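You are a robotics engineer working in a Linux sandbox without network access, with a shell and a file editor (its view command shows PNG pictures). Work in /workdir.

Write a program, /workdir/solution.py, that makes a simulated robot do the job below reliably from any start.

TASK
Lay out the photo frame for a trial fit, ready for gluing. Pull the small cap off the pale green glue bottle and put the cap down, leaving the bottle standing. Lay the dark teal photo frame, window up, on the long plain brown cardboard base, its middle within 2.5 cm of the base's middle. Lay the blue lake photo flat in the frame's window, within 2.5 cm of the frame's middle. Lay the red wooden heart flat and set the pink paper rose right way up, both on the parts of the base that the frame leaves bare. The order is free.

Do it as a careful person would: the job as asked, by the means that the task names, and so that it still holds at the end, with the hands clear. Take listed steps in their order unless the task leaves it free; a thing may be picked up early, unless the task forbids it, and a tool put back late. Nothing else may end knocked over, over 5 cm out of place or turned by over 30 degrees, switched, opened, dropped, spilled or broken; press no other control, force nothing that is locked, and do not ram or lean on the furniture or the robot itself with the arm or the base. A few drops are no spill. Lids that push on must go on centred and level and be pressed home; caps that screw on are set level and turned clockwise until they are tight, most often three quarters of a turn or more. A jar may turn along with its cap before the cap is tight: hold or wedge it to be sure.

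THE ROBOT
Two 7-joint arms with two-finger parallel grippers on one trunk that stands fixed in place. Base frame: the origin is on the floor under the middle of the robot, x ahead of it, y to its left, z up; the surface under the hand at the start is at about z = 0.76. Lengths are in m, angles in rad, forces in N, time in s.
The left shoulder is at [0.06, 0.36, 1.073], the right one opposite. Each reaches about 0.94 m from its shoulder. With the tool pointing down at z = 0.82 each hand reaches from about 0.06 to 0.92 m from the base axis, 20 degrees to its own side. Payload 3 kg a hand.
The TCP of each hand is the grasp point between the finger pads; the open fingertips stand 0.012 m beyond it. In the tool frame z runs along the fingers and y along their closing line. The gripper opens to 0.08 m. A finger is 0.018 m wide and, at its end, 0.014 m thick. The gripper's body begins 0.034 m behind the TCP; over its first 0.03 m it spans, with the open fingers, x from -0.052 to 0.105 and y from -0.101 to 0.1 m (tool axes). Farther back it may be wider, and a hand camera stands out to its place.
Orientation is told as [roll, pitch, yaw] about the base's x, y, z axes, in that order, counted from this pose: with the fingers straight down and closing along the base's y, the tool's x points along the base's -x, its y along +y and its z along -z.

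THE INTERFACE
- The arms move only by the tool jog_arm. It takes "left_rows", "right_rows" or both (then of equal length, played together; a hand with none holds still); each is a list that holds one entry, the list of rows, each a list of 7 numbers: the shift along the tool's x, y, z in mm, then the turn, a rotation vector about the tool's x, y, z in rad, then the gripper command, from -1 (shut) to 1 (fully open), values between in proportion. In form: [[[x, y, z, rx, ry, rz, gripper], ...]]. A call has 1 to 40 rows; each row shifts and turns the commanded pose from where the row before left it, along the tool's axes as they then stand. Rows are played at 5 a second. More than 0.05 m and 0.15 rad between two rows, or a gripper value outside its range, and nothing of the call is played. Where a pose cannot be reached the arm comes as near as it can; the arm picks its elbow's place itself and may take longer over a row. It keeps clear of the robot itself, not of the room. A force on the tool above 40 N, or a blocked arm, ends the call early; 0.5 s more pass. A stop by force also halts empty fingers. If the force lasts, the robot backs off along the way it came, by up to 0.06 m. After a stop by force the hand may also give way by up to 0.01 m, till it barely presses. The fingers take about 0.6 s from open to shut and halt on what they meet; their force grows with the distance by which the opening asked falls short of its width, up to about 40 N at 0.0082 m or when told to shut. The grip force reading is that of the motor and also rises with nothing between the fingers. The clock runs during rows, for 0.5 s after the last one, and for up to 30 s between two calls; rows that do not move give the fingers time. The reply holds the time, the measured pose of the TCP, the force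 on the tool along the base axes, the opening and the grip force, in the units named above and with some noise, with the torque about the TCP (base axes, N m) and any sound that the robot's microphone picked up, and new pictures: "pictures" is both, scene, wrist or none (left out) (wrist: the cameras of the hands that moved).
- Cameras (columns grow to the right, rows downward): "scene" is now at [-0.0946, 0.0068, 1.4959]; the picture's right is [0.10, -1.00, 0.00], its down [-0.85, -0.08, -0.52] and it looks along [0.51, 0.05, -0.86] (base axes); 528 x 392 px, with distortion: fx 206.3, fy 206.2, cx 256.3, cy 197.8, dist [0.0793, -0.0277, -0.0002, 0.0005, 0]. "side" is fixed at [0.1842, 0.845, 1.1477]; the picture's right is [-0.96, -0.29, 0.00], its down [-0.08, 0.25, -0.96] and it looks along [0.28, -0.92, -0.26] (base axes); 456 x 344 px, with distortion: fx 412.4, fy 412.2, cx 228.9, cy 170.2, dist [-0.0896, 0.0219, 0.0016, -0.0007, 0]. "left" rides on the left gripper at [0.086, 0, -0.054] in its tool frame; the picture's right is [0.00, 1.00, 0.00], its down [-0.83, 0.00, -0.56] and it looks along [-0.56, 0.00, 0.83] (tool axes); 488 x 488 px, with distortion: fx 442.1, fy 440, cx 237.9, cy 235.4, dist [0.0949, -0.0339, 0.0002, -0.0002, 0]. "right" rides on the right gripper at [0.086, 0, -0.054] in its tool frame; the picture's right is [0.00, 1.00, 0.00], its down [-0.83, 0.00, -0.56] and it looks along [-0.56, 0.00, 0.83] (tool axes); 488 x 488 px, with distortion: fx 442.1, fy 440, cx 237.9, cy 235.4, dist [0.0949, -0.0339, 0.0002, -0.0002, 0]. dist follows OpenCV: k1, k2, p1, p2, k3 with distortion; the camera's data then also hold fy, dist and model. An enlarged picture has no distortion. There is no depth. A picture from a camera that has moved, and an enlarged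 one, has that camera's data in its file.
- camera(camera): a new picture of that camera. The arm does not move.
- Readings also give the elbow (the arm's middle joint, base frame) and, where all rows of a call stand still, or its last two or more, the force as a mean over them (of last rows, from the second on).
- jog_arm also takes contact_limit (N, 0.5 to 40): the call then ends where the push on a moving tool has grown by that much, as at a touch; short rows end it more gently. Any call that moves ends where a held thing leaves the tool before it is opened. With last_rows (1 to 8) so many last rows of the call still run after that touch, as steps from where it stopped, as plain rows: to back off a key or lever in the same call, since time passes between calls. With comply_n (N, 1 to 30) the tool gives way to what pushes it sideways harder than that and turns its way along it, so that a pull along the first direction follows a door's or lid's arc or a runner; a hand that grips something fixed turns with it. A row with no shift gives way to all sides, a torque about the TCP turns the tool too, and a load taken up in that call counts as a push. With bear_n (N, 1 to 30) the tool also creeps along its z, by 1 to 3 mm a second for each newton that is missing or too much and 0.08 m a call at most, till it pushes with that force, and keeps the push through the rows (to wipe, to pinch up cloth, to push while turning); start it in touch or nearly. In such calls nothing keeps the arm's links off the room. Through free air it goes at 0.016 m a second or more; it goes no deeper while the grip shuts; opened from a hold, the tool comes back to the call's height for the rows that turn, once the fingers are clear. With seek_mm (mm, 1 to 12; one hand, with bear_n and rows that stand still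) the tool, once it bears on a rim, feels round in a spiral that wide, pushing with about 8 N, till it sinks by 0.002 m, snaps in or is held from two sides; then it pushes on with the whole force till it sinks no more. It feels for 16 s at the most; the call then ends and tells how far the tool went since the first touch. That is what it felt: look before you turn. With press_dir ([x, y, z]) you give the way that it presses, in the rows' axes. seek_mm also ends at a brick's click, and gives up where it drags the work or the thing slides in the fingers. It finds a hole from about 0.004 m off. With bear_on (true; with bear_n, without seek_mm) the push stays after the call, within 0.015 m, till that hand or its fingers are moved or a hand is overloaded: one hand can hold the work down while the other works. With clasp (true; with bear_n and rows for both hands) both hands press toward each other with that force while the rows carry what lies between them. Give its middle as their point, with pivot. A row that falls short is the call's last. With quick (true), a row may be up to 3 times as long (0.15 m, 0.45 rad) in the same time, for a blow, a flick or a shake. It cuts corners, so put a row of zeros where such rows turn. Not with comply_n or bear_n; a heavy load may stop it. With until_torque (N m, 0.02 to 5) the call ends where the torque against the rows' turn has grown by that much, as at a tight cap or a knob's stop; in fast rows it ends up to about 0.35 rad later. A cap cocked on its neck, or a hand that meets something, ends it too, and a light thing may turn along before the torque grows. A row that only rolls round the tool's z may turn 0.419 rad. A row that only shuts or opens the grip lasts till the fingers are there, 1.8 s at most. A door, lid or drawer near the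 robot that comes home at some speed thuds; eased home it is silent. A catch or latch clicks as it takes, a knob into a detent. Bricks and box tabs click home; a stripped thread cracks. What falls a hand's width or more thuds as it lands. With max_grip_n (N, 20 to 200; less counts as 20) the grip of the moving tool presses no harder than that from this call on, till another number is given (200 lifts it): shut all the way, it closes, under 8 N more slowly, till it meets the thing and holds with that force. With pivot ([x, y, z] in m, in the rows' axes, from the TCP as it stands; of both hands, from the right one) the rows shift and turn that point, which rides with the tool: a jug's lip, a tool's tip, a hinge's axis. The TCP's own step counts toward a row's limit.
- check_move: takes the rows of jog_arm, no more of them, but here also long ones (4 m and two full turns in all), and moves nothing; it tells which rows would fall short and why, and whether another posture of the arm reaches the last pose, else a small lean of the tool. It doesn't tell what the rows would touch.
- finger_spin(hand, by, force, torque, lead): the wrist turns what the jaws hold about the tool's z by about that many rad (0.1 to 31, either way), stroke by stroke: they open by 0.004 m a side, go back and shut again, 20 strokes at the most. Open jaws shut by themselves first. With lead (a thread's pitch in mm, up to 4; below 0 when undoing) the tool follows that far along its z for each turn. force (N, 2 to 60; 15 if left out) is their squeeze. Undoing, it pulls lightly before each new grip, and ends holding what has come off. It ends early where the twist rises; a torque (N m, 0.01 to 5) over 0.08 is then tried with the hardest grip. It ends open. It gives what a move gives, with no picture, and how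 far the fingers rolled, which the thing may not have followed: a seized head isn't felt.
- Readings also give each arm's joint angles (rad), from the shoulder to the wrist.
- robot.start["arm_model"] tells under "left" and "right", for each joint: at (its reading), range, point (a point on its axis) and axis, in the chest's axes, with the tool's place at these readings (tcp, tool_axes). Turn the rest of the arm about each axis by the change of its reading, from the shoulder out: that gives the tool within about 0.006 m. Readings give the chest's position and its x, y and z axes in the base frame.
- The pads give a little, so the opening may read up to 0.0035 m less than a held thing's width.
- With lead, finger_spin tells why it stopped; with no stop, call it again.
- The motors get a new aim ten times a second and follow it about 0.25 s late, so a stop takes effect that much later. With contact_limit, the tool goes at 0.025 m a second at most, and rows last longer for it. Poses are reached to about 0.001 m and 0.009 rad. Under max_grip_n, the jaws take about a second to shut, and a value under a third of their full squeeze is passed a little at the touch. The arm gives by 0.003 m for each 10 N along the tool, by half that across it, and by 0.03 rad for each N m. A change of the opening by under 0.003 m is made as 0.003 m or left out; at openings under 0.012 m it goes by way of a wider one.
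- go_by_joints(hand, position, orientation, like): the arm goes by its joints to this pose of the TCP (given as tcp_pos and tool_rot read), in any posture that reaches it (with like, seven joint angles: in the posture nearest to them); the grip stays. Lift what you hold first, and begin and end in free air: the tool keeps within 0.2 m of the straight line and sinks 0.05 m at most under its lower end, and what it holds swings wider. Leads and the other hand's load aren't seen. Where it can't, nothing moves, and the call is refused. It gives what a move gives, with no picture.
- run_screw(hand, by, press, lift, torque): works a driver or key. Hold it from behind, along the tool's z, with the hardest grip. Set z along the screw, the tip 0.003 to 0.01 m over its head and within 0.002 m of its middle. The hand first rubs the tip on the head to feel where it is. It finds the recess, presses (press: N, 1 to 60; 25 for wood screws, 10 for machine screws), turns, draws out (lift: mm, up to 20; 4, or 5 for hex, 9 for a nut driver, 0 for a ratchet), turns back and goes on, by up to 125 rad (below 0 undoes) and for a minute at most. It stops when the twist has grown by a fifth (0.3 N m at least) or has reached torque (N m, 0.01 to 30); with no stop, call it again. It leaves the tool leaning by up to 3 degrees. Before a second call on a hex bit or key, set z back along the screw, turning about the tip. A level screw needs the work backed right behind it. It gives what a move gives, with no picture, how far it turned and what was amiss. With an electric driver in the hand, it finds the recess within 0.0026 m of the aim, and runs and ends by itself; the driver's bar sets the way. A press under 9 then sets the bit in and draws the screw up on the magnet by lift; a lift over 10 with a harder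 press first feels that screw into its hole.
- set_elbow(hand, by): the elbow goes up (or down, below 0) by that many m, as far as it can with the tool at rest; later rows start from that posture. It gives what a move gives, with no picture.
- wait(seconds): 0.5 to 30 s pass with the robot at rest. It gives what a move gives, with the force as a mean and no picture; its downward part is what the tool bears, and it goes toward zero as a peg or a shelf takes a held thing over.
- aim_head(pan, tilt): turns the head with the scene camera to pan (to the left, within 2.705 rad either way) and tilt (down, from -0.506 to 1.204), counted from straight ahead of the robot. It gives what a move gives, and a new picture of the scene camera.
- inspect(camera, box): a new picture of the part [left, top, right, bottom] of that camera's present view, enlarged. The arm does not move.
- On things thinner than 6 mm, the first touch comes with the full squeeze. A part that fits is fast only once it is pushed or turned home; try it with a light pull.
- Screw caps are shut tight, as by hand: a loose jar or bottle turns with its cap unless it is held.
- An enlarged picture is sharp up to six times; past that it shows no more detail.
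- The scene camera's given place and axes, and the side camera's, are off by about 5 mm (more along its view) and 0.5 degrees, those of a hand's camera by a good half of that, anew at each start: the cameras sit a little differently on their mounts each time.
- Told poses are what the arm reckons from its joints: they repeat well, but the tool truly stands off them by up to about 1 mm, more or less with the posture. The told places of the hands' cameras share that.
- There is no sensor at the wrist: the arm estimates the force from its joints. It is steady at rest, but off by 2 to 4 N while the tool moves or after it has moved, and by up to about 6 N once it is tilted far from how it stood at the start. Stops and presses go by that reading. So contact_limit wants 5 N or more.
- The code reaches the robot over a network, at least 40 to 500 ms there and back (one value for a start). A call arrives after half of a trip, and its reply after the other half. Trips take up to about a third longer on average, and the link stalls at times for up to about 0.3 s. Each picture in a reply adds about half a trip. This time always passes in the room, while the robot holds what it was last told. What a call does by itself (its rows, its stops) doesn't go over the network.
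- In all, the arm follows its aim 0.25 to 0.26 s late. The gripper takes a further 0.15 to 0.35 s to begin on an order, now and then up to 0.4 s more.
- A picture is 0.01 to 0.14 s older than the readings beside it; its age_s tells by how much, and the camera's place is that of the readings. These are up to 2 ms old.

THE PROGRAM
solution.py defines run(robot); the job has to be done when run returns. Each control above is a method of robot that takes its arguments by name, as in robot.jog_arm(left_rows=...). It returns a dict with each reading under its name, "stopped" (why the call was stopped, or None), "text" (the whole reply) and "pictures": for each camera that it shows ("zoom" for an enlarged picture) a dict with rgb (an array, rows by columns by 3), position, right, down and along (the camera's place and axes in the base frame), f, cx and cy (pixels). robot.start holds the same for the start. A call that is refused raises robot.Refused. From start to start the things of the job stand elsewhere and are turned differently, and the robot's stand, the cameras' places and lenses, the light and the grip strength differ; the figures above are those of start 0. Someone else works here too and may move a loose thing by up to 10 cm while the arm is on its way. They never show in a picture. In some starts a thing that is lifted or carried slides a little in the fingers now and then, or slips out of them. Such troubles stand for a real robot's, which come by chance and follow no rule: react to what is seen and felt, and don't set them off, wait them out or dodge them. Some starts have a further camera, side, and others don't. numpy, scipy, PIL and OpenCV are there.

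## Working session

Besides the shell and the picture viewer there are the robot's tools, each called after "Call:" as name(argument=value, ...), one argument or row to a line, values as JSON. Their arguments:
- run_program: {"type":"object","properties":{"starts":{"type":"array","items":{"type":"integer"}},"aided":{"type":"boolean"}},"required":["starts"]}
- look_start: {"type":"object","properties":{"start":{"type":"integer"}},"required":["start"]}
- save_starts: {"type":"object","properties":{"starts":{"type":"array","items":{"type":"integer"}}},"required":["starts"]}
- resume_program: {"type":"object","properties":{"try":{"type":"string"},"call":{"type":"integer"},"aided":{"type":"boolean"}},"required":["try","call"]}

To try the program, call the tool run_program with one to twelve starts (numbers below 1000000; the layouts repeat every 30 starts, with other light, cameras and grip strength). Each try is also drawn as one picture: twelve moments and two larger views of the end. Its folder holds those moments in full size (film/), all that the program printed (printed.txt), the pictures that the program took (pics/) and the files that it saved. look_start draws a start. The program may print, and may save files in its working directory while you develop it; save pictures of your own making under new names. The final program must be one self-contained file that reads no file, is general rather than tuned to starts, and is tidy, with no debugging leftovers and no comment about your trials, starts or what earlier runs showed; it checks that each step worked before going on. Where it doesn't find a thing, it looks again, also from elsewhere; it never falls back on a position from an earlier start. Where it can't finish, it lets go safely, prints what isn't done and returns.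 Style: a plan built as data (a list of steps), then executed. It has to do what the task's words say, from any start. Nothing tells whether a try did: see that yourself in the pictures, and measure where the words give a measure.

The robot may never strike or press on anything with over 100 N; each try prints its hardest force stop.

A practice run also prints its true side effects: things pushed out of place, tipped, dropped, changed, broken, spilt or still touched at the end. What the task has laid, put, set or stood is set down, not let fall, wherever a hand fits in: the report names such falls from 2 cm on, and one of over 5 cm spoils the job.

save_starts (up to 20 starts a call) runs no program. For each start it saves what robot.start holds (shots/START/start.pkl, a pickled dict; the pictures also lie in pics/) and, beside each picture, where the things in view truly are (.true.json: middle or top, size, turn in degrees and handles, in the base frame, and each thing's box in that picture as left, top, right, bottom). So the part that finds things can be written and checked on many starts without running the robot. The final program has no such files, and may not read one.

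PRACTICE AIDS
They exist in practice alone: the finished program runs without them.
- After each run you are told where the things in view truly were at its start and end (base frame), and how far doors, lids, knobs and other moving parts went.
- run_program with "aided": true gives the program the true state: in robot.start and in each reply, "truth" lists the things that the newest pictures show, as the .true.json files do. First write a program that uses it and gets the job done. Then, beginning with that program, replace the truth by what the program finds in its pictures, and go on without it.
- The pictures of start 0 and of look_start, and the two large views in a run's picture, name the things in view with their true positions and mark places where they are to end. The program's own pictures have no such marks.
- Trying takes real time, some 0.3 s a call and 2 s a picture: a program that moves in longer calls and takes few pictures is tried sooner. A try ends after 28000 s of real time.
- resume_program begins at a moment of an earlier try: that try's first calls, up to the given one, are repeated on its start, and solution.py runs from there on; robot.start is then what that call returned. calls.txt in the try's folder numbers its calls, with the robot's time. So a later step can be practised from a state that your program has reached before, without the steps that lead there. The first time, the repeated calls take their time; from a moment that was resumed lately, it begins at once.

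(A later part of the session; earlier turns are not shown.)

```bash
cd /workdir && cat src/f_work.py src/g_plan.py
```

```text
# ---------------------------------------------------------------- the work

CARRY_HEIGHT = 0.03  # of a thing's underside over the table: clear of a rose on the base
BOTTLE_GRIP_HEIGHT = 0.069
BOTTLE_LIFT = 0.013
OVERHANG = 0.032  # of the photo over the table's edge, so that a finger gets under it
PHOTO_POINTS = lattice(*[np.linspace(-0.5, 0.5, 4)] * 2, [0]) * SIZE['photo']

# Openings at which each thing is held.
HOLDS = {'bottle': (0.033, 0.043), 'cap': (0.0095, 0.017), 'frame': (0.015, 0.026), 'photo': (0.0006, 0.004),
         'heart': (0.017, 0.036), 'rose': (0.017, 0.03)}
# Closing line, grip point in the thing's own axes, and cost.
GRIPS = {'heart': [(90 * DEG, (0.006, 0), 0.1), (45 * DEG, (0.002, 0.0035), 0), (-45 * DEG, (0.002, -0.0035), 0)],
         'rose': [(closing * DEG, (0, 0), 0) for closing in range(0, 180, 30)]}


def tips_on(point, axes):
    """The pose that has the lowest edge of the fingertips at a point."""
    low_side = -np.sign(axes[2, 0]) * FINGER_HALF_WIDTH
    tilted = min(1.0, abs(axes[2, 0]) / 0.4)
    over = axes @ [0.4 * tilted * low_side, 0, FINGERTIP]
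    return Pose(point - at_height(over, axes[2] @ [low_side, 0, FINGERTIP]), axes)


def fingertips(pose, width):
    """Points on the ends of the fingers at an opening."""
    across = [side * (width / 2 + out) for side in (-1, 1) for out in (0, FINGER_THICKNESS + 0.002)]
    return pose.at + lattice([-FINGER_HALF_WIDTH, FINGER_HALF_WIDTH], across, [FINGERTIP]) @ pose.axes.T


def under_photo(foot, heading, slope, dip, roll, depth, width):
    """The pose whose lower finger reaches by depth under the near end of a photo that slopes up from its far end."""
    end = foot + SIZE['photo'][0] * (np.sin(slope) * UP - np.cos(slope) * flat(heading))
    axes = tool(heading, dip)
    return Pose(end + axes @ [width / 2, 0, depth - FINGERTIP], tool(heading, dip, roll))


def transfer(name, thing, goal, grip):
    """The poses of moving a flat thing: view, over it, grip, lifted, over the goal, and set down."""
    end = carried(grip, thing, goal)
    high = grip.at[2] - thing.at[2] + max(TABLE + CARRY_HEIGHT, thing.at[2] + 0.015)
    view = view_of(name, thing, grip.axes)
    return [view, shifted(grip, 0.025 * UP), grip, raised(grip, high), raised(end, high), end]


def bottle_grip(bottle):
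    """The side grip of a standing bottle, with the fingers along its yaw."""
    return Pose(bottle.at + BOTTLE_GRIP_HEIGHT * UP, tool(bottle.yaw, 6 * DEG))


def bottle_view(bottle):
    return view_of('bottle', bottle, tool(bottle.yaw, 25 * DEG))


class Job(Bench):
    """The steps of the work, and the checks on them."""

    def __init__(self, robot):
        super().__init__(robot)
        self.bottle_home = None
        self.bottle_turn = 0.0
        self.cap_off = self.cap_stands = self.reviewed = False

    # ---- taking and setting down

    def grasp(self, hand, name, force=20):
        if hand.jaws(0, force):
            raise Setback(f'the fingers caught on something at the {name}')
        self.check_hold(hand, name)

    def close_on(self, hand, name, grip):
        """Takes a small thing with the fingertips just off what it lies on."""
        hand.move(shifted(grip, 0.016 * UP), step=0.015)
        hand.feel(grip, step=0.001, deeper=0.008)
        if hand.pose.at[2] > grip.at[2] + 0.002:
            raise Setback(f'the fingers came down on something at the {name}')
        hand.move(shifted(hand.pose, 0.0007 * UP), step=0.003)
        self.grasp(hand, name)

    @staticmethod
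    def check_hold(hand, name):
        least, most = HOLDS[name]
        if not least <= hand.opening <= most:
            raise Setback(f'the {name} is not in the fingers (opening {hand.opening:.4f} m)')

    def lower(self, hand, name, pose):
        """Lowers what a hand holds to a pose, or till it rests; it may have slid down in the fingers."""
        if hand.pose.at[2] > pose.at[2] + 0.03:
            hand.move(shifted(pose, 0.025 * UP), step=0.015)
        if hand.feel(shifted(pose, 0.0002 * UP)):
            hand.play([shifted(hand.pose, 0.0007 * UP)], 0.003)
        self.check_hold(hand, name)

    def set_down(self, hand, name, pose):
        self.lower(hand, name, pose)
        hand.jaws(hand.opening + 0.016)
        hand.move(shifted(hand.pose, 0.05 * UP), step=0.015)

    def finger_cost(self, pose, width, name):
        """Grows as the open fingers come near other things."""
        tips = fingertips(pose, width)
        below = [other for other, thing in self.things.items() if box_of(other, thing).top < tips[:, 2].min() + 0.002]
        return 60 * max(0, 0.012 - self.space(tips, name, *below).min())

    def let_go(self, side):
        """After a setback: sets down what a hand may still hold, and draws it clear."""
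        hand = getattr(self, side)
        if hand.asked == 0:
            hand.jaws(0, 20)
            if hand.opening > HOLDS['photo'][1]:
                hand.feel(Pose(at_height(hand.pose.at, TABLE), hand.pose.axes))
                hand.play([shifted(hand.pose, 0.001 * UP)], 0.003)
            hand.jaws(OPEN if hand is self.left else hand.opening + 0.02)
        clear = backed(hand.pose, 0.06 if hand is self.left else 0.03)
        if hand.pose.at[2] < TRAVEL_HEIGHT:
            hand.play([clear, raised(clear, TRAVEL_HEIGHT)], 0.015)
        if hand is self.left:
            self.bottle_held = False

    # ---- bottle and cap

    def bottle_spot(self):
        """A clear place for the bottle that both hands reach, away from the rest of the work."""
        places = lattice(np.arange(self.edge + 0.06, 0.62, 0.01), np.arange(0.16, 0.42, 0.01), [TABLE])
        work = np.min([box_gap(box_of(name, self.things[name]), places)
                       for name in ('frame', 'photo', 'base') if name in self.things], axis=0, initial=1.0)
        reach = np.linalg.norm((places - self.right.arm.shoulder)[:, :2], axis=1)
        score = (4 * np.minimum(self.space(places, 'bottle'), 0.055) + 2 * np.minimum(work, 0.13)
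                 - 3 * np.maximum(reach - 0.82, 0) - 0.3 * np.linalg.norm(places[:, :2] - [0.5, 0.3], axis=1))
        return places[np.argmax(score)]

    def bottle_way(self, start, goal):
        """The poses that carry the bottle low over the table, round other things, to a goal."""
        bends = (start.at + goal.at) / 2 + lattice(*[np.linspace(-0.12, 0.12, 13)] * 2, [0])
        ways = np.concatenate([np.linspace(start.at, bends, 12), np.linspace(bends, goal.at, 12)])
        costs = (200 * (np.maximum(0.035 - self.space(ways, 'bottle'), 0) ** 2).sum(0)
                 + 20 * (np.diff(ways, axis=0) ** 2).sum((0, 2)) + (ways[..., 0].min(0) < self.edge + 0.04))
        bend = Thing(bends[np.argmin(costs)], start.yaw + wrap(goal.yaw - start.yaw) / 2)
        return [shifted(bottle_grip(place), BOTTLE_LIFT * UP) for place in (start, bend, goal)] + [bottle_grip(goal)]

    def take_bottle(self, goal_for):
        """Takes the bottle by its side with the left hand and stands it where goal_for says for that heading."""
        hand = self.left

        def options(bottle):
            found = []
            for swerve in np.arange(-60, 46, 15) * DEG:
                bottle = bottle._replace(yaw=bearing(bottle.at - hand.arm.shoulder) + swerve)
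                grip = bottle_grip(bottle)
                found.append(Option([bottle_view(bottle), backed(grip, 0.08), grip,
                                     *self.bottle_way(bottle, goal_for(bottle.yaw))], 0.1 * abs(swerve), bottle))
            return found

        route = self.sight(hand, 'bottle', options)
        bottle, grip = route.note, route.poses[2]
        for distance in (0.08, 0.04):
            hand.move(backed(grip, distance), step=0.015)
            if not self.measure(hand, 'bottle') or apart(self.things['bottle'].at, bottle.at) > 0.02:
                raise Setback('the bottle is no longer where it was seen')
        self.presumed.add('bottle')
        if hand.feel(grip, step=0.004):
            raise Setback('the left hand met something on its way to the bottle')
        self.grasp(hand, 'bottle')
        self.bottle_held = True
        self.bottle_home = bottle.at if self.bottle_home is None else self.bottle_home
        self.carry_bottle(goal_for(bottle.yaw))

    def held_bottle(self):
        return Thing(at_height(self.left.pose.at, TABLE), bearing(self.left.pose.axes[:, 2]))

    def carry_bottle(self, goal):
        """Watches the bottle on its way: once it has slid down in the fingers it would drag on the table and tip."""
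        hand, start = self.left, self.held_bottle()
        *way, end = self.bottle_way(start, goal)
        gripped = held_collar(hand.picture())
        try:
            for pose in legs([hand.pose, *way], 0.016):
                hand.move(pose, step=0.009)
                collar = held_collar(hand.picture())
                if (collar & gripped).sum() < 0.8 * (collar | gripped).sum():
                    raise Setback('the bottle has shifted in the fingers')
            self.lower(hand, 'bottle', end)
        finally:
            self.presume('bottle', *self.held_bottle())
            self.bottle_turn += wrap(self.things['bottle'].yaw - start.yaw)

    def hold_bottle(self):
        spot = self.bottle_spot()
        self.take_bottle(lambda heading: Thing(spot, -90 * DEG))

    def cap_routes(self):
        """Ways to take the cap from the side opposite the left hand, pull it off and stand it beside the bottle."""
        bottle = self.held_bottle()
        places = np.array([bottle.at + reach * flat(bottle.yaw + side * DEG)
                           for reach in (0.06, 0.08, 0.11) for side in range(-60, 61, 20)])
        off_way = np.linalg.norm(places[:, None] - np.linspace(bottle.at, self.bottle_home, 20), axis=2)
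        scores = (2 * np.minimum(self.space(places, 'bottle'), 0.035) + 2 * np.minimum(places[:, 0] - self.edge, 0.06)
                  + np.minimum(off_way.min(1), 0.06) + 0.5 * np.minimum(off_way[:, -1], 0.12) + 0.1 * places[:, 1])
        seat, options = Thing(bottle.at + CAP_SEAT * UP, 0.0), []
        for dip, (place, score) in product((55 * DEG, 65 * DEG), zip(places, scores)):
            grip = Pose(seat.at + 0.017 * UP, tool(bottle.yaw + np.pi, dip))
            end = carried(grip, seat, Thing(place, 0.0))
            pulled = shifted(grip, 0.028 * UP)
            poses = [backed(grip, 0.06), grip, pulled, raised(end, pulled.at[2]), end]
            options.append(Option(poses, -10 * score, place))
        return options

    def uncap(self):
        hand = self.right
        hand.asked = 0.035
        route = hand.begin(self.cap_routes(), self.room(hand))
        planned = self.held_bottle()
        for _ in range(3):
            if not self.measure(hand, 'bottle'):
                raise Setback('the top of the bottle did not show')
            if nozzle_shows(self.view, self.things['bottle']):
                self.cap_off = True
                return
            if apart(self.things['bottle'].at, self.left.pose.at) < 0.008:
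                break
            self.left.jaws(0.055)
            if self.measure(hand, 'bottle'):
                self.left.move(bottle_grip(planned._replace(at=self.things['bottle'].at)), step=0.005)
            self.grasp(self.left, 'bottle')
        shift = self.things['bottle'].at - planned.at
        _, grip, pulled, over, end = (shifted(pose, shift) for pose in route.poses)
        hand.move(backed(grip, 0.03), step=0.01)
        if hand.feel(grip, step=0.003):
            raise Setback('the right hand met something on its way to the cap')
        self.grasp(hand, 'cap')
        hand.move(pulled, step=0.003)
        self.check_hold(hand, 'cap')
        self.cap_off = True
        self.presume('cap', route.note + shift, 0.0)
        hand.move(over, step=0.015)
        self.set_down(hand, 'cap', end)

    def return_bottle(self):
        hand = self.left

        def home(heading):
            return Thing(self.bottle_home, heading - self.bottle_turn)

        if self.bottle_held:
            self.carry_bottle(home(self.held_bottle().yaw))
        else:
            self.take_bottle(home)
        self.bottle_held = False
        hand.jaws(OPEN)
        hand.move(backed(hand.pose, 0.08), step=0.012)
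        self.sight(hand, 'bottle', lambda bottle: [Option([bottle_view(Thing(bottle.at, way))]) for way in ROUND])
        self.cap_off = nozzle_shows(self.view, self.things['bottle'])

    def bottle_stands_free(self):
        if self.bottle_held or not self.known('bottle'):
            return False
        return self.bottle_home is None or (apart(self.things['bottle'].at, self.bottle_home) < 0.03
                                            and abs(self.bottle_turn) < 20 * DEG)

    def stand_cap(self):
        """Looks at the cap and, if it has fallen over, tilts it upright; one that lies awkwardly is first turned."""
        hand = self.left
        self.sight(hand, 'cap', lambda cap: [Option([view_of('cap', cap, tool(way, 56 * DEG))]) for way in ROUND])
        cap = self.things['cap']
        self.cap_stands = stands_upright(self.view, cap)
        if self.cap_stands:
            return
        grip = tips_on(to_world(cap, [0.006, 0, 0.001]), tool(cap.yaw, 116 * DEG))
        moves = [(grip, Pose(cap.at + 0.019 * UP, tool(heading, 42 * DEG)), 0) for heading in ROUND]
        for facing, yaw in product((0, np.pi), (-135 * DEG, 60 * DEG)):
            grip = tips_on(cap.at + 0.001 * UP, tool(cap.yaw + facing))
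            moves.append((grip, carried(grip, cap, cap._replace(yaw=yaw)), 1))
        options = [Option([shifted(grip, 0.03 * UP), grip, shifted(grip, 0.02 * UP), shifted(end, 0.015 * UP), end],
                          cost) for grip, end, cost in moves]
        hand.asked = 0.035
        _, grip, lifted, over, end = hand.begin(options, self.room(hand, 'cap')).poses
        self.close_on(hand, 'cap', grip)
        hand.move(lifted, over, step=0.012)
        self.set_down(hand, 'cap', end)

    # ---- frame, heart and rose

    def frame_on_base(self):
        frame, base = self.things.get('frame'), self.things.get('base')
        return (self.known('frame', 'base') and apart(frame.at, base.at) < 0.012
                and abs(wrap(frame.yaw - base.yaw - np.pi / 2, np.pi)) < 15 * DEG)

    def frame_goal(self):
        """The frame lies across the base, which leaves both ends of the base bare."""
        if self.frame_on_base():
            return self.things['frame']
        base = self.things['base']
        return Thing(base.at + SIZE['base'][2] * UP, base.yaw + np.pi / 2)

    def lay_frame(self):
        hand, base = self.right, self.look('base')
        if self.frame_on_base():
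            return
        border = (SIZE['frame'][1] + WINDOW[1]) / 4

        def options(frame):
            found = []
            for side, facing, crossing in product((-1, 1), (0, np.pi), (-np.pi / 2, np.pi / 2)):
                for axes, cost in leanings(frame.yaw + facing, frame.at, hand.arm.shoulder):
< truncated lines 305-308 >
...t + crowding))
            return found

        _, above, grip, lifted, over, end = self.sight(hand, 'frame', options).poses
        frame = self.things['frame']
        hand.asked = 0.04
        hand.move(shifted(above, 0.02 * UP), above, step=0.02)
        if hand.feel(shifted(grip, (TABLE - frame.at[2]) * UP), step=0.0015):
            hand.move(shifted(hand.pose, 0.002 * UP), step=0.003)
        self.grasp(hand, 'frame')
        self.photo_seated = False
        try:
            hand.move(raised(lifted, hand.pose.at[2] + 0.01), over, step=0.015)
            self.set_down(hand, 'frame', end)
        finally:
            spin = bearing(hand.pose.axes[:, 1]) - bearing(grip.axes[:, 1])
            self.presume('frame', hand.pose.at + turned(spin * UP) @ (frame.at - grip.at), frame.yaw + spin)
        self.look('base')

    def on_bare_base(self, name):
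        if not self.known(name, 'base'):
            return False
        middle = at_height(self.things[name].at, 0)
        return (box_gap(box_of('base', self.things['base']), middle) < -0.017
                and box_gap(box_of('frame', self.frame_goal()), middle) > SIZE[name][1] / 2 + 0.003)

    def off_frame_place(self, name):
        """Whether the heart or the rose leaves room for the frame and the fingers that bring it."""
        if not {name, 'base'} <= set(self.things) or self.on_bare_base(name):
            return True
        return box_gap(box_of('frame', self.frame_goal()), at_height(self.things[name].at, 0)) > 0.035

    def bare_spot(self, name):
        """The middle of the base's bare end that falls to the heart or the rose."""
        base = self.things['base']
        shift = to_local(base, self.frame_goal().at)[0]
        ends = [to_world(base, [shift / 2 + side * (SIZE['base'][0] + SIZE['frame'][1]) / 4, 0, SIZE['base'][2]])
                for side in (-1, 1)]
        own = self.things[name].at
        other = self.things.get({'heart': 'rose', 'rose': 'heart'}[name])
        if other is None:
            return min(ends, key=lambda end: apart(end, own))
        costs = [apart(ends[k], own) + apart(ends[1 - k], other.at) + (apart(ends[k], other.at) < 0.05) for k in (0, 1)]
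        return ends[int(np.argmin(costs))]

    def lay_trim(self, name):
        """Moves the heart or the rose onto a bare end of the base."""
        hand, width = self.right, SIZE[name][1] + 0.018
        if not (self.known(name) and self.frame_on_base()):
            self.look('base')
        if self.on_bare_base(name):
            return

        def options(thing):
            found, spot = [], self.bare_spot(name)
            for (closing, offset, cost), side, spin in product(GRIPS[name], (-1, 1), (-60 * DEG, 0, 60 * DEG)):
                for axes, lean_cost in leanings(thing.yaw + closing + side * np.pi / 2, thing.at, hand.arm.shoulder):
                    grip = tips_on(to_world(thing, [*offset, 0.001]), axes)
                    poses = transfer(name, thing, Thing(spot, thing.yaw + spin), grip)
                    crowding = sum(self.finger_cost(pose, width, name) for pose in (grip, poses[-1]))
                    found.append(Option(poses, cost + lean_cost + 0.05 * abs(spin) + crowding))
            return found

        _, above, grip, lifted, over, end = self.sight(hand, name, options).poses
        hand.asked = width
        hand.move(above, step=0.015)
        self.close_on(hand, name, grip)
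        try:
            hand.move(lifted, over, step=0.015)
            self.set_down(hand, name, end)
        finally:
            self.presume(name, hand.pose.at, 0.0)
        self.look('base')

    # ---- photo

    def leans(self, photo):
        """Whether a photo that is not on the frame lies partly on the frame or the base."""
        points = to_world(photo, PHOTO_POINTS) * [1, 1, 0]
        gap = min(box_gap(box_of(name, self.things[name]), points).min() for name in ('frame', 'base'))
        return gap < 0 and photo.at[2] <= self.things['frame'].at[2]

    def press_spot(self, photo):
        """Where to press on the photo: in its middle or, so as not to bend one that leans, at its low edge."""
        if not self.leans(photo):
            return Thing(to_world(photo, [0.006, 0, 0]), photo.yaw)
        edges = [Thing(photo.at + reach * flat(photo.yaw + turn * DEG), photo.yaw + turn * DEG)
                 for reach, turn in ((0.032, 0), (0.019, 90), (0.032, 180), (0.019, 270))]
        return max(edges, key=lambda edge: self.space(to_world(edge, lattice([0], [-0.02, 0.02], [0])), 'photo').min())

    def slide_photo(self, path_for):
        """Presses on the photo with both fingertips and slides it along the places that path_for gives."""
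        hand = self.right

        def options(photo):
            photo = photo._replace(yaw=wrap(photo.yaw, np.pi))
            found, spot, path = [], self.press_spot(photo), path_for(photo)
            farthest = max((photo, *path), key=lambda place: apart(place.at, hand.arm.shoulder))
            for facing in (0, np.pi):
                for axes, cost in leanings(spot.yaw + facing, farthest.at, hand.arm.shoulder):
                    press = tips_on(spot.at + SIZE['photo'][2] * UP, axes)
                    found.append(Option([view_of('photo', photo, axes), shifted(press, 0.012 * UP), press,
                                         *[carried(press, photo, place) for place in path]], cost, path[-1]))
            return found

        route = self.sight(hand, 'photo', options)
        _, above, press, *path = route.poses
        photo = self.things['photo']
        hand.asked = 0.024
        hand.move(shifted(above, 0.02 * UP), above, step=0.02)
        if not hand.feel(press, step=0.001, deeper=photo.at[2] - TABLE + 0.008):
            raise Setback('the fingers did not meet the photo')
        if photo.at[2] == TABLE and not self.leans(photo) and not refine(hand_view(hand.picture()), 'photo', photo):
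            raise Setback('the photo is no longer where it was seen')
        hand.play([shifted(pose, (hand.pose.at[2] - press.at[2]) * UP) for pose in path], 0.008, bear_n=5)
        self.presume('photo', *route.note)
        hand.play([shifted(hand.pose, 0.035 * UP)], 0.01)

    def way_clear(self, photo):
        """The place to which a leaning photo is best drawn off what it leans on."""
        shifts = np.array([reach * flat(way) for reach in (0.03, 0.05, 0.07, 0.09) for way in ROUND])
        points = to_world(photo, PHOTO_POINTS) + np.linspace(0, shifts, 6)[:, :, None]
        crowding = (np.maximum(0.012 - self.space(points, 'photo'), 0) ** 2).sum(2)
        lengths, ends = np.linalg.norm(shifts, axis=1), photo.at + shifts
        costs = (lengths * (1 + 3000 * crowding.mean(0)) + 1000 * crowding[-1]
                 + 0.3 * np.linalg.norm(ends[:, :2] - [self.edge, 0], axis=1) + (ends[:, 0] < self.edge + 0.05))
        return [photo._replace(at=ends[np.argmin(costs)])]

    def way_to_edge(self, photo):
        """Two places by which the photo slides clear of other things till it juts over the table's edge."""
        if self.leans(photo):
            return self.way_clear(photo)
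        last = self.edge - OVERHANG + SIZE['photo'][0] / 2
        back, aside, end_y = lattice([-0.03, 0, 0.05, 0.12], np.arange(-3, 16) * 0.02, np.arange(-3, 5) * 0.04).T
        bends = np.stack(np.broadcast_arrays(np.maximum(last, photo.at[0] - back), photo.at[1] + aside, photo.at[2]), 1)
        ends = np.stack(np.broadcast_arrays(last, end_y, photo.at[2]), 1)
        middles = np.concatenate([np.linspace(photo.at, bends, 8), np.linspace(bends, ends, 14)])
        crowding = np.maximum(0.025 - self.space(middles[:, :, None] + PHOTO_POINTS, 'photo').min(2), 0) ** 2
        lengths = np.linalg.norm(np.diff(middles, axis=0), axis=2).sum(0)
        stretch = np.maximum(np.linalg.norm((bends - self.right.arm.shoulder)[:, :2], axis=1) - 0.84, 0)
        best = np.argmin(500 * crowding.sum(0) + lengths + 0.3 * np.abs(end_y - 0.02) + 30 * stretch)
        return [Thing(bends[best], photo.yaw if back[best] == aside[best] == 0 else 0.0), Thing(ends[best], 0.0)]

    def juts_out(self):
        photo = self.things['photo']
        return (abs(self.edge - photo.at[0] + SIZE['photo'][0] / 2 - OVERHANG) < 0.006
                and abs(wrap(photo.yaw, np.pi)) < 8 * DEG)

    def photo_routes(self):
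        """Ways to pinch the jutting photo, stand its far end in the window and let it down on the lower finger."""
        photo, window = self.things['photo'], self.window_at(WINDOW_FLOOR)
        heading = wrap(photo.yaw, np.pi)
        foot = at_height(photo.at + flat(heading) * SIZE['photo'][0] / 2, TABLE)
        options = []
        dips = np.array([46, 54, 62]) * DEG
        for roll, facing, dip, turn_late in product((np.pi / 2, -np.pi / 2), (0, np.pi), dips, (False, True)):
            scoop = [under_photo(foot + 0.002 * part * flat(heading), heading, 14 * DEG * part, (49 - 9 * part) * DEG,
                                 roll, 0.017, OPEN) for part in (0, 0.5, 1)]
            before = shifted(scoop[0], -0.004 * flat(heading))
            way = window.yaw + facing
            goal = window.at + 0.0005 * UP + (WINDOW[0] / 2 - 0.01) * flat(way)
            stood = under_photo(goal, way, dip + 2 * DEG, dip, roll, 0.014, 0)
            lowered = [under_photo(goal, way, slope, dip + part * (62 * DEG - dip), roll, 0.012, 0.03)
                       for part, slope in zip((0.25, 0.5, 0.75, 1), np.linspace(dip - 7 * DEG, 16 * DEG, 5)[1:])]
            lifted, over = shifted(scoop[-1], [0.04, 0, 0.045]), shifted(stood, 0.025 * UP)
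            midway = Pose(over.at + 0.03 * UP, tool(heading, 62 * DEG, roll)) if turn_late else lifted
            drawn = shifted(lowered[-1], -0.014 * flat(way))
            options.append(Option([backed(before, 0.07), before, *scoop, lifted, midway, over, stood, *lowered, drawn],
                                  dip - dips[0] + 0.3 * turn_late))
        return options

    def carry_photo(self):
        """Slides the photo, too thin to be taken off the top, to the table's edge and lays it in the window."""
        hand = self.right
        self.look_at_edge()
        for _ in range(3):
            if 'photo' not in self.things or not self.juts_out():
                self.slide_photo(self.way_to_edge)
            self.look('frame')
            self.look('photo', np.arange(-90, 91, 30) * DEG)
            if self.juts_out():
                break
        else:
            raise Setback('the photo did not come to the edge of the table')
        poses = hand.begin(self.photo_routes(), self.room(hand, 'photo')).poses
        (_, before, *scoop, lifted, midway, over, stood), (*lowered, drawn) = poses[:9], poses[9:]
        hand.move(before, step=0.01)
        hand.move(*scoop, step=0.005)
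        self.grasp(hand, 'photo', force=200)
        try:
            hand.move(lifted, midway, over, step=0.015)
            hand.move(stood, step=0.005)
            self.check_hold(hand, 'photo')
        finally:
            self.presume('photo', hand.pose.at + 0.04 * hand.pose.axes[:, 2], bearing(hand.pose.axes[:, 2]))
        hand.jaws(0.03)
        hand.move(*lowered, step=0.005)
        hand.move(drawn, shifted(drawn, 0.04 * UP), step=0.005)

    def way_to_window(self, photo):
        window = self.window_at(0)
        return [Thing(at_height(window.at, photo.at[2]), photo.yaw + wrap(window.yaw - photo.yaw, np.pi))]

    def look_at_window(self):
        self.look('frame', self.things['frame'].yaw + np.array([-15, 0, 15, 165, 180, 195]) * DEG)

    def lay_photo(self):
        """Brings the photo to the window or, where it already lies on the frame, slides it to the middle."""
        photo = self.things['photo'] if self.known('photo') else self.look('photo')
        if self.photo_seated:
            return
        if photo.at[2] > self.things['frame'].at[2]:
            self.slide_photo(self.way_to_window)
        else:
            self.carry_photo()
        self.look_at_window()

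    def review(self):
        """Looks once more at the finished work."""
        self.look('base')
        self.find('frame')
        self.look_at_window()
        self.reviewed = True


# ---------------------------------------------------------------- the plan

Step = namedtuple('Step', 'goal hand action is_done needs', defaults=(lambda job: True,))
TRIES = 6


def trim_step(goal, name, is_done, *needs):
    return Step(goal, 'right', lambda job: job.lay_trim(name), lambda job: is_done(job, name), *needs)


def parking_step(side):
    return Step(f'take the {side} hand clear', side, lambda job: job.park(getattr(job, side)),
                lambda job: getattr(job, side).is_at(getattr(job, side).rest))


PREPARING = [
    Step('look over the table', 'right', Job.survey, lambda job: job.chart is not None),
    Step('true the cameras', 'right', Job.true_cameras, lambda job: job.cameras_trued),
    Step('hold the bottle', 'left', Job.hold_bottle, lambda job: job.bottle_held),
]
UNCAPPING = [
    Step('pull the cap off and put it down', 'right', Job.uncap, lambda job: job.cap_off, lambda job: job.bottle_held),
]
CLEARING = [
    trim_step("move the heart out of the frame's way", 'heart', Job.off_frame_place),
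    trim_step("move the rose out of the frame's way", 'rose', Job.off_frame_place),
]
LAYING = [
    Step('lay the frame on the base', 'right', Job.lay_frame, Job.frame_on_base),
    Step('lay the photo in the window', 'right', Job.lay_photo, lambda job: job.photo_seated, Job.frame_on_base),
    trim_step('lay the heart on the base', 'heart', Job.on_bare_base, Job.frame_on_base),
    trim_step('set the rose on the base', 'rose', Job.on_bare_base, Job.frame_on_base),
]
TIDYING = [
    parking_step('right'),
    Step('stand the bottle back in its place', 'left', Job.return_bottle, Job.bottle_stands_free),
    Step('see that the cap stands', 'left', Job.stand_cap, lambda job: job.cap_stands,
         lambda job: job.cap_off and not job.bottle_held),
    parking_step('left'),
]
REVIEWING = [Step('look over the finished work', 'right', Job.review, lambda job: job.reviewed)]
# Later rounds of laying mend whatever has shifted meanwhile, or is found amiss in the review.
PLAN = PREPARING + UNCAPPING + CLEARING + 2 * LAYING + TIDYING + REVIEWING + 2 * LAYING + TIDYING


def carry_out(job, step):
    """Tries a step till its check holds; a step whose check already holds is passed over."""
    job.poor_views = []
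    for _ in range(TRIES):
        if step.is_done(job) or not step.needs(job):
            return
        try:
            step.action(job)
        except (Setback, job.robot.Refused) as setback:
            print(f'Trying to {step.goal}: {setback}.')
            job.let_go(step.hand)


def run(robot):
    job = Job(robot)
    for step in PLAN:
        carry_out(job, step)
    undone = [step.goal for step in UNCAPPING + LAYING + TIDYING if not step.is_done(job)]
    print('Not done: ' + '; '.join(undone) + '.' if undone else 'All done.')
```

```bash
cd /workdir && cat src/d_vision.py
```

```text
# ---------------------------------------------------------------- seeing

FINGERS_IN_VIEW = 0.27  # a hand camera's picture is used down to this tangent; the fingers lie below
PHOTO_PRINT = (0.091, 0.058)  # the picture inside the photo's white margin
COLLAR_HEIGHT = 0.102  # the bottle is known by its purple collar
NOZZLE_WIDTH = 0.012
# Small things are known by the sides of their patch of colour.
PATCH = {'heart': (0.027, 0.031), 'rose': (0.023, 0.026), 'bottle': (0.022, 0.029), 'cap': (0.014, 0.017)}
LEAST_SCORE = {'base': 0.45, 'frame': 0.5, 'photo': 0.35, 'heart': 0.55, 'rose': 0.5, 'bottle': 0.35, 'cap': 0.5}

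Outline = namedtuple('Outline', 'thing sides scale')  # how much of each side shows, and seen size over true size


def ramp(values, none, full):
    return np.clip((values - none) / (full - none), 0, 1)


def smooth(layer, cells):
    return cv2.blur(cv2.blur(layer.astype(np.float32), (int(cells) | 1,) * 2), (int(cells) | 1,) * 2)


# How much a colour looks like each thing: log red and blue against green, and log green, all against the table's.
LOOKS = {
    'frame': lambda red, blue, light: ramp(red, -0.1, -0.22) * ramp(blue - red, 0.15, 0.28) * ramp(light, -0.55, -0.85),
    'base': lambda red, blue, light: (ramp(red - blue, 0.14, 0.26) * ramp(blue, -0.06, -0.14) * ramp(red, -0.02, 0.04)
                                      * ramp(red, 0.4, 0.3) * ramp(light, -1.1, -0.8)),
    'photo': lambda red, blue, light: (ramp(blue - red, 0.08, 0.24) * ramp(light + blue, -1.0, -0.75)
                                       - ramp(blue, -0.15, -0.3)),
    'heart': lambda red, blue, light: ramp(red, 0.3, 0.55) * ramp(blue, -0.12, 0.0),
    'rose': lambda red, blue, light: ramp(red, 0.08, 0.18) * ramp(blue, -0.1, -0.02) * ramp(red - blue, 0.02, 0.1),
    'bottle': lambda red, blue, light: (ramp(red, 0.0, 0.06) * ramp(blue, 0.02, 0.08) * ramp(red - blue, 0.16, 0.08)
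                                        * ramp(light, -0.4, -0.8)),
    'cap': lambda red, blue, light: ramp(red, -0.01, -0.05) * ramp(red + blue, -0.05, -0.12),
}


def pixels_of(picture, points):
    """Columns and rows at which a picture shows points."""
    local = (points - picture['position']) @ np.array([picture['right'], picture['down'], picture['along']]).T
    x, y = (local[..., k] / np.maximum(local[..., 2], 0.001) for k in (0, 1))
    k1, k2, p1, p2, k3 = picture.get('dist', np.zeros(5))
    square = np.minimum(x * x + y * y, 2.5)
    radial = 1 + square * (k1 + square * (k2 + square * k3))
    return (picture['cx'] + picture['f'] * (x * radial + 2 * p1 * x * y + p2 * (square + 2 * x * x)),
            picture['cy'] + picture.get('fy', picture['f']) * (y * radial + p1 * (square + 2 * y * y) + 2 * p2 * x * y))


def rectangle(size, count=12, part=0.84):
    """Points along the ends and the long sides of a level rectangle, their outward normals and their tangents."""
    normals = np.repeat([[1, 0, 0], [-1, 0, 0], [0, 1, 0], [0, -1, 0]], count, axis=0)
    tangents = np.cross(UP, normals)
    along = np.tile(np.linspace(-part / 2, part / 2, count), 4)[:, None]
    return (normals / 2 + along * tangents) * [*size, 0], normals, tangents


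class View:
    """Pictures from one place, redrawn as a square-celled chart of the table's plane."""

    def __init__(self, pictures, middle, span, step, lowest=np.inf):
        self.eye, self.step = pictures[0]['position'], step
        self.origin = np.asarray(middle[:2]) - span / 2
        cells = np.arange(int(span / step)) * step
        self.places = np.stack(np.broadcast_arrays(self.origin[0] + cells[:, None], self.origin[1] + cells, TABLE), -1)
        total, weights = 0, 0
        for picture in pictures:
            height, width = picture['rgb'].shape[:2]
            column, row = (values.astype(np.float32) for values in pixels_of(picture, self.places))
            last = min(height - 1, picture['cy'] + lowest * picture['f'])
            weight = np.maximum(np.min([column, width - 1 - column, row, last - row], axis=0), 0)
            colours = cv2.GaussianBlur(picture['rgb'].astype(np.float32), (0, 0), 0.8)
            total = total + weight[..., None] * np.log(cv2.remap(colours, column, row, cv2.INTER_LINEAR) + 8)
            weights = weights + weight
        self.seen = weights > 0
        self.logs = total / np.maximum(weights, 1e-6)[..., None]
        self.tint = None

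    def balance(self, edge):
        """Tells colours apart from that of the bare table nearby, which changes with the light."""
        tint = self.logs - self.logs[..., 1:2] * np.float32([1, 0, 1])
        tint = tint[..., [0, 2, 1]]
        table = self.seen & (self.places[..., 0] > edge + 0.005) & (self.places[..., 0] < edge + 0.75)
        table = table if table.sum() > 1000 else self.seen
        low, high = np.percentile(tint[table][:, 2], [65, 95])
        white = np.median(tint[table & (tint[..., 2] >= low) & (tint[..., 2] <= high)], axis=0)
        self.tint = tint - white
        for _ in range(3):
            bare = table & (np.abs(self.tint[..., :2]).max(-1) < 0.05) & (self.tint[..., 2] > -0.35)
            shading = smooth((tint - white) * bare[..., None], 90) / (smooth(bare, 90) + 0.01)[..., None]
            self.tint = tint - white - shading
        return self

    def like(self, name):
        return (LOOKS[name](*np.moveaxis(self.tint, -1, 0)) * self.seen).astype(np.float32)

    def scale(self, z):
        """How much larger things at a height are drawn on the chart."""
        return (self.eye[2] - TABLE) / (self.eye[2] - z)

    def place(self, cell, z):
        """The point at a height that a cell of the chart shows."""
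        drawn = self.origin + self.step * np.asarray(cell)
        return at_height(self.eye[:2] + (drawn - self.eye[:2]) / self.scale(z), z)

    def at_level(self, z):
        """The points at a height that all the cells show."""
        return self.eye + (self.places - self.eye) / self.scale(z)

    def sample(self, layer, points, outside=np.nan):
        """What a layer of the chart holds where it shows points."""
        drawn = self.eye[:2] + (points[..., :2] - self.eye[:2]) * self.scale(points[..., 2:])
        cells = np.moveaxis((drawn - self.origin) / self.step, -1, 0)
        return ndimage.map_coordinates(layer.astype(np.float32), cells, order=1, cval=outside)

    def covered(self, box, margin):
        """The cells that show a box, or come within a margin of it."""
        levels = np.linspace(box.top, TABLE, int((box.top - TABLE) / 0.015) + 2)
        return np.any([box_gap(box, self.at_level(z)) < margin for z in levels], axis=0)

    def best_rectangle(self, layers, allowed, size, z, rate, fineness):
        """Tries a level rectangle at every yaw and allowed cell; gives the best score, and its middle and yaw.

        The layers are shrunk till it is about fineness cells wide and turned so that it lies along their columns.
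        """
        extent = np.array(size) * self.scale(z) / self.step
        count = int(len(allowed) * min(1, fineness / extent[1]))
        shrink = len(allowed) / count
        layers = np.dstack([*layers, allowed]).astype(np.float32)
        layers = cv2.resize(layers, (count, count), interpolation=cv2.INTER_AREA)
        best = -1.0, self.eye, 0.0
        for yaw in np.linspace(0, np.pi, int(1.8 * max(fineness, 17)), endpoint=False):
            warp = cv2.getRotationMatrix2D((count / 2, count / 2), -yaw / DEG, 1) + [0, 0, count // 4]
            spun = cv2.warpAffine(layers, warp, (count * 3 // 2,) * 2)
            score = np.where(spun[..., -1] > 0.5, rate(spun[..., :-1], *(extent / shrink).round().astype(int)), -1)
            row, column = np.unravel_index(np.argmax(score), score.shape)
            if score[row, column] > best[0]:
                cell = (cv2.invertAffineTransform(warp) @ [column, row, 1])[::-1]
                best = score[row, column], self.place((cell + 0.5) * shrink - 0.5, z), yaw
        return best

    def snap(self, layer, guess, size, depth=0.0, reach=0.006):
        """Fits a level rectangle to the line where a layer falls off.

        A solid one of some depth shows its lower edge on the sides that face the camera.
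        """
        outline, normals, tangents = rectangle(size)
        levers = np.column_stack([normals[:, :2], -(outline * tangents).sum(1), np.abs(normals[:, :2]) / 2])
        layer = np.where(self.seen, layer, np.nan)
        for reach in (reach, 0.6 * reach, 0.5 * reach):
            facing = ((to_local(guess, self.eye) - outline) * normals).sum(1) > 0
            offsets = np.arange(-reach - 0.001, reach + 0.00101, 0.00025)
            local = ((outline - depth * facing[:, None] * UP)[:, None, None]
                     + offsets[:, None, None] * normals[:, None, None]
                     + np.linspace(-0.003, 0.003, 7)[:, None] * tangents[:, None, None])
            profile = self.sample(layer, to_world(guess, local)).mean(2)
            fall = np.nan_to_num(profile[:, :-8] - profile[:, 8:])
            peak = fall.max(1, keepdims=True)
            crest = np.maximum(fall - 0.7 * peak, 0) * (np.abs(np.arange(fall.shape[1]) - fall.argmax(1)[:, None]) < 8)
            miss = crest @ offsets[4:-4] / (crest.sum(1) + 1e-9)
            clear = ramp(peak[:, 0], 0.03, 0.15)
            fit = optimize.least_squares(
                lambda x: np.r_[clear * (levers @ x - miss), 0.05 * x[:2], 0.005 * x[2], 0.3 * x[3:]],
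                np.zeros(5), loss='cauchy', f_scale=0.0008, x_scale=[1, 1, 20, 1, 1]).x
            guess = Thing(to_world(guess, [*fit[:2], 0]), guess.yaw + fit[2])
        in_view = np.isfinite(profile).all(1).reshape(4, -1).sum(1)
        sides = (clear * (np.abs(levers @ fit - miss) < 0.0015)).reshape(4, -1).sum(1) / np.maximum(in_view, 3)
        return Outline(guess, sides, 1 + fit[3:].sum() / sum(size))

    def patches(self, evidence, z, thinnest=0.0):
        """Middle at a height, and short and long side, of each patch of evidence, without hollows and thin spurs."""
        solid = (smooth(evidence, 0.0015 / self.step) > 0.5).astype(np.uint8)
        brush = cv2.getStructuringElement(cv2.MORPH_ELLIPSE, (int(thinnest * self.scale(z) / self.step) | 1,) * 2)
        solid = cv2.morphologyEx(solid, cv2.MORPH_OPEN, brush)
        for contour in cv2.findContours(solid, cv2.RETR_EXTERNAL, cv2.CHAIN_APPROX_SIMPLE)[0]:
            hull = cv2.convexHull(contour)
            moments = cv2.moments(hull)
            if moments['m00'] > 6:
                sides = (np.sort(cv2.minAreaRect(hull)[1]) + 1) * self.step / self.scale(z)
                yield self.place(np.array([moments['m01'], moments['m10']]) / moments['m00'], z), sides

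    def table_edge(self, start, end, ys):
        """The first x, coming toward the robot, at which the colour changes all along the table's front; or None."""
        xs = np.arange(start, end, -self.step / 2)
        points = lattice(xs, ys, [TABLE]).reshape(len(xs), len(ys), 3)
        colours = np.dstack([self.sample(np.where(self.seen, self.logs[..., k], np.nan), points) for k in range(3)])
        change = np.percentile(np.nan_to_num(np.abs(colours[8:] - colours[:-8]).max(-1)), 35, axis=1)
        if change.max() < 0.06:
            return None
        first = np.argmax(change >= 0.06)
        crest = np.maximum(change[first:first + 14] - 0.7 * change[first:first + 14].max(), 0)
        return xs[first + 4] - self.step / 2 * (crest @ np.arange(len(crest))) / crest.sum()

    def free_space(self, edge, boxes):
        """A layer that tells how far each place is from anything on the table but these boxes."""
        odd = self.seen & (self.places[..., 0] > edge + 0.02) & (np.abs(self.tint[..., :2]).max(-1) > 0.18)
        for box in boxes:
            odd &= ~self.covered(box, 0.015)
        return ndimage.distance_transform_edt(~ndimage.binary_opening(odd)) * self.step


def box_mean(layers, length, width):
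    return cv2.blur(layers, (width | 1, length | 1), borderType=cv2.BORDER_CONSTANT)


def filled(layers, length, width):
    """Rates rectangles by the evidence in them and none beside them. Layers: evidence, and where it is known."""
    rim = max(2, width // 5)
    means = [box_mean(layers[..., :2], *extent) for extent in ((length, width), (rim, width), (length, rim))]
    inside, ends, sides = (mean[..., 0] / np.maximum(mean[..., 1], 0.45) for mean in means)
    beside = [np.roll(np.maximum(mean, 0), way * (extent // 2 + rim), axis) for way in (-1, 1)
              for axis, (mean, extent) in enumerate(((ends, length), (sides, width)))]
    return (inside - 0.7 * np.max(beside, axis=0) - 0.3 * np.mean(beside, axis=0)) * (0.7 + 0.3 * means[0][..., 1])


def margined(layers, length, width):
    """Rates rectangles by the evidence in them and a light margin round them. Layers: as for filled, and lightness."""
    known, light, margin = layers[..., 1] > 0.99, layers[..., 2], 0
    for way, (axis, extent, strip) in product((-1, 1), ((0, length, (1, width)), (1, width, (length, 1)))):
        rise = ramp(np.roll(light, way, axis) - np.roll(light, -way, axis), 0.05, 0.3)
        rise *= np.roll(known, 1, axis) & np.roll(known, -1, axis)
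        margin += np.roll(box_mean(rise, *strip), way * (extent // 2), axis) / 4
    return margin * (0.4 + 0.6 * box_mean(layers[..., 0], length, width))


def hand_view(picture):
    """The chart of a hand camera's picture, about as fine as the picture."""
    distance = (TABLE - picture['position'][2]) / picture['along'][2]
    step = 1.1 * distance / picture['f']
    return View([picture], picture['position'] + distance * picture['along'], 560 * step, step, FINGERS_IN_VIEW)


def heart_shape(points):
    """Which points lie on a heart whose lobes point along x."""
    x, y = points[..., 0], np.abs(points[..., 1])
    return (np.hypot(x - 0.0063, y - 0.0078) < 0.0082) | ((x < 0.0063) & (y < np.minimum(x + 0.0145, 0.014)))


def fallen_cap_shape(points):
    """Which points lie on a fallen cap whose narrow, closed end points along x."""
    x, y = points[..., 0], np.abs(points[..., 1])
    return (np.abs(x) < 0.0115) & (y < 0.0065 - 0.087 * x)


SHAPES = {'heart': (heart_shape, 0.0017), 'cap': (fallen_cap_shape, -0.0006)}  # with the x of the centre of the area
MILLIMETRE_GRID = lattice(*[np.linspace(-0.02, 0.02, 41)] * 2, [0])


def stands_upright(view, cap):
    """Seen from straight above, a standing cap covers some 150 square millimetres and a fallen one 290."""
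    return view.sample(view.like('cap'), cap.at + MILLIMETRE_GRID + 0.01 * UP, 0).sum() < 220


def nozzle_shows(view, bottle):
    """Whether the top of the bottle is purple, as it is without the cap."""
    nozzle = bottle.at + lattice([-0.001, 0.001], [-0.001, 0.001], [CAP_SEAT + 0.003, CAP_SEAT + 0.007])
    return view.sample(view.like('bottle'), nozzle, 0).mean() > 0.25


def held_collar(picture):
    """Which pixels between the fingers, in a hand camera's picture, show the collar of a held bottle."""
    row, column = int(picture['cy']), int(picture['cx'])
    purple = np.log(cv2.blur(picture['rgb'][row:, column - 100:column + 100], (7, 7)) + 8.0) @ [1, -2, 1]
    return purple > np.mean(np.percentile(purple, [40, 92]))


def spot_patch(view, name, allowed, z):
    """Finds a small thing by the size of its patch of colour."""
    found = [(0.0, None)]
    height = COLLAR_HEIGHT if name == 'bottle' else SIZE[name][2] / 2
    for spur in (0, NOZZLE_WIDTH) if name == 'bottle' else (0,):
        for middle, sides in view.patches(view.like(name) * allowed, z + height, spur):
            score = np.prod(np.minimum(sides / PATCH[name], PATCH[name] / sides))
            thing = Thing(at_height(middle, z), 0.0)
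            around = middle + lattice(*[np.linspace(-0.008, 0.008, 7)] * 2, [0])
            if name == 'rose':
                score *= np.percentile(view.sample(view.tint[..., 0], around, 0), 70) < 0.55  # paler than the heart
            elif name == 'bottle' and score > LEAST_SCORE[name]:
                green_body = view.sample(view.like('cap'), around - 0.025 * UP, 0).mean()
                score *= ramp(green_body, 0.05, 0.25) * (nozzle_shows(view, thing) == bool(spur))
            found.append((score, thing))
    return max(found, key=lambda item: item[0])


def spot(view, name, allowed, z, cover=()):
    """Where a thing that lies at about a height is best seen among the allowed cells: a score, and the thing."""
    known = view.seen
    for box in cover:
        known = known & ~view.covered(box, 0.002)
    if name in PATCH:
        return spot_patch(view, name, allowed & known, z)
    size = PHOTO_PRINT if name == 'photo' else SIZE[name][:2]
    rate, fineness = (margined, 38) if name == 'photo' and view.step < 0.0015 else (filled, 18)
    layers = [view.like(name) * known, known, view.logs[..., 0]]
    score, middle, yaw = view.best_rectangle(layers, allowed, size, z + SIZE[name][2], rate, fineness)
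    return score, Thing(at_height(middle, z), yaw)


def refine(view, name, thing):
    """Measures a spotted thing closely; gives None where its outline does not show well enough."""
    z, height = thing.at[2], SIZE[name][2]
    if name in SHAPES:
        evidence, points, (shape, centre) = view.like(name), MILLIMETRE_GRID + height / 2 * UP, SHAPES[name]
        guesses = [Thing(thing.at - centre * flat(yaw), yaw) for yaw in np.arange(0, 360, 3) * DEG]
        misfits = [np.abs(view.sample(evidence, to_world(guess, points), 0) - shape(points)).sum() for guess in guesses]
        return guesses[np.argmin(misfits)]
    if name in PATCH:
        return thing
    top = thing._replace(at=thing.at + height * UP)
    if name == 'photo':
        outline = view.snap(-view.logs[..., 0], top, PHOTO_PRINT, reach=0.004)
        if outline.sides[:2].max() < 0.6 or outline.sides[2:].min() < 0.65:
            return None
    else:
        outline = view.snap(view.like(name), top, SIZE[name][:2], height, reach=0.008)
    return Thing(at_height(outline.thing.at, z), outline.thing.yaw)


def window_outline(view, frame):
    """The rim of the frame's window, which need not be cut in its very middle; None while something lies there."""
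    top = frame._replace(at=frame.at + SIZE['frame'][2] * UP)
    inside = to_world(top, lattice(*[np.linspace(-0.5, 0.5, 15)] * 2, [0]) * [*WINDOW, 0])
    if view.sample(view.like('frame'), inside, 0).mean() < 0.8:
        return None
    return view.snap(-view.logs.mean(-1), top, WINDOW, reach=0.004)


def lies_within(view, rim, photo):
    """Whether the photo rests nowhere on the window's rim.

    A dark line has to show between the rim and the white margin. At the near end the rim hides
    that line, so there the photo has to stop well short of it.
    """
    near, offset = np.sign(to_local(rim, view.eye)[0]), to_local(rim, photo.at)
    points, normals, _ = rectangle(np.array(WINDOW) - 0.0012, count=60, part=0.98)
    line = view.sample(view.tint[..., 2], to_world(rim, points[normals[:, 0] != near]), 0)
    return np.sort(line)[-3] < -0.5 and near * offset[0] < 0.0045 and apart(rim.at, photo.at) < 0.012


def survey_pictures(robot):
    """Enlarged pictures of the head camera that cover the table."""
    whole = robot.aim_head(pan=0.0, tilt=0.82)['pictures']['scene']
    height, width = whole['rgb'].shape[:2]
    pictures = []
    for xs, ys in product(((0.13, 0.6), (0.58, 1.25)), ((-0.6, 0.02), (-0.02, 0.58))):
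        corners = np.column_stack(pixels_of(whole, lattice(xs, ys, [TABLE]))).clip(0, [width - 1, height - 1])
        box = [int(value) for value in (*corners.min(0), *corners.max(0))]
        pictures.append(robot.inspect(camera='scene', box=box)['pictures']['zoom'])
    return pictures
```

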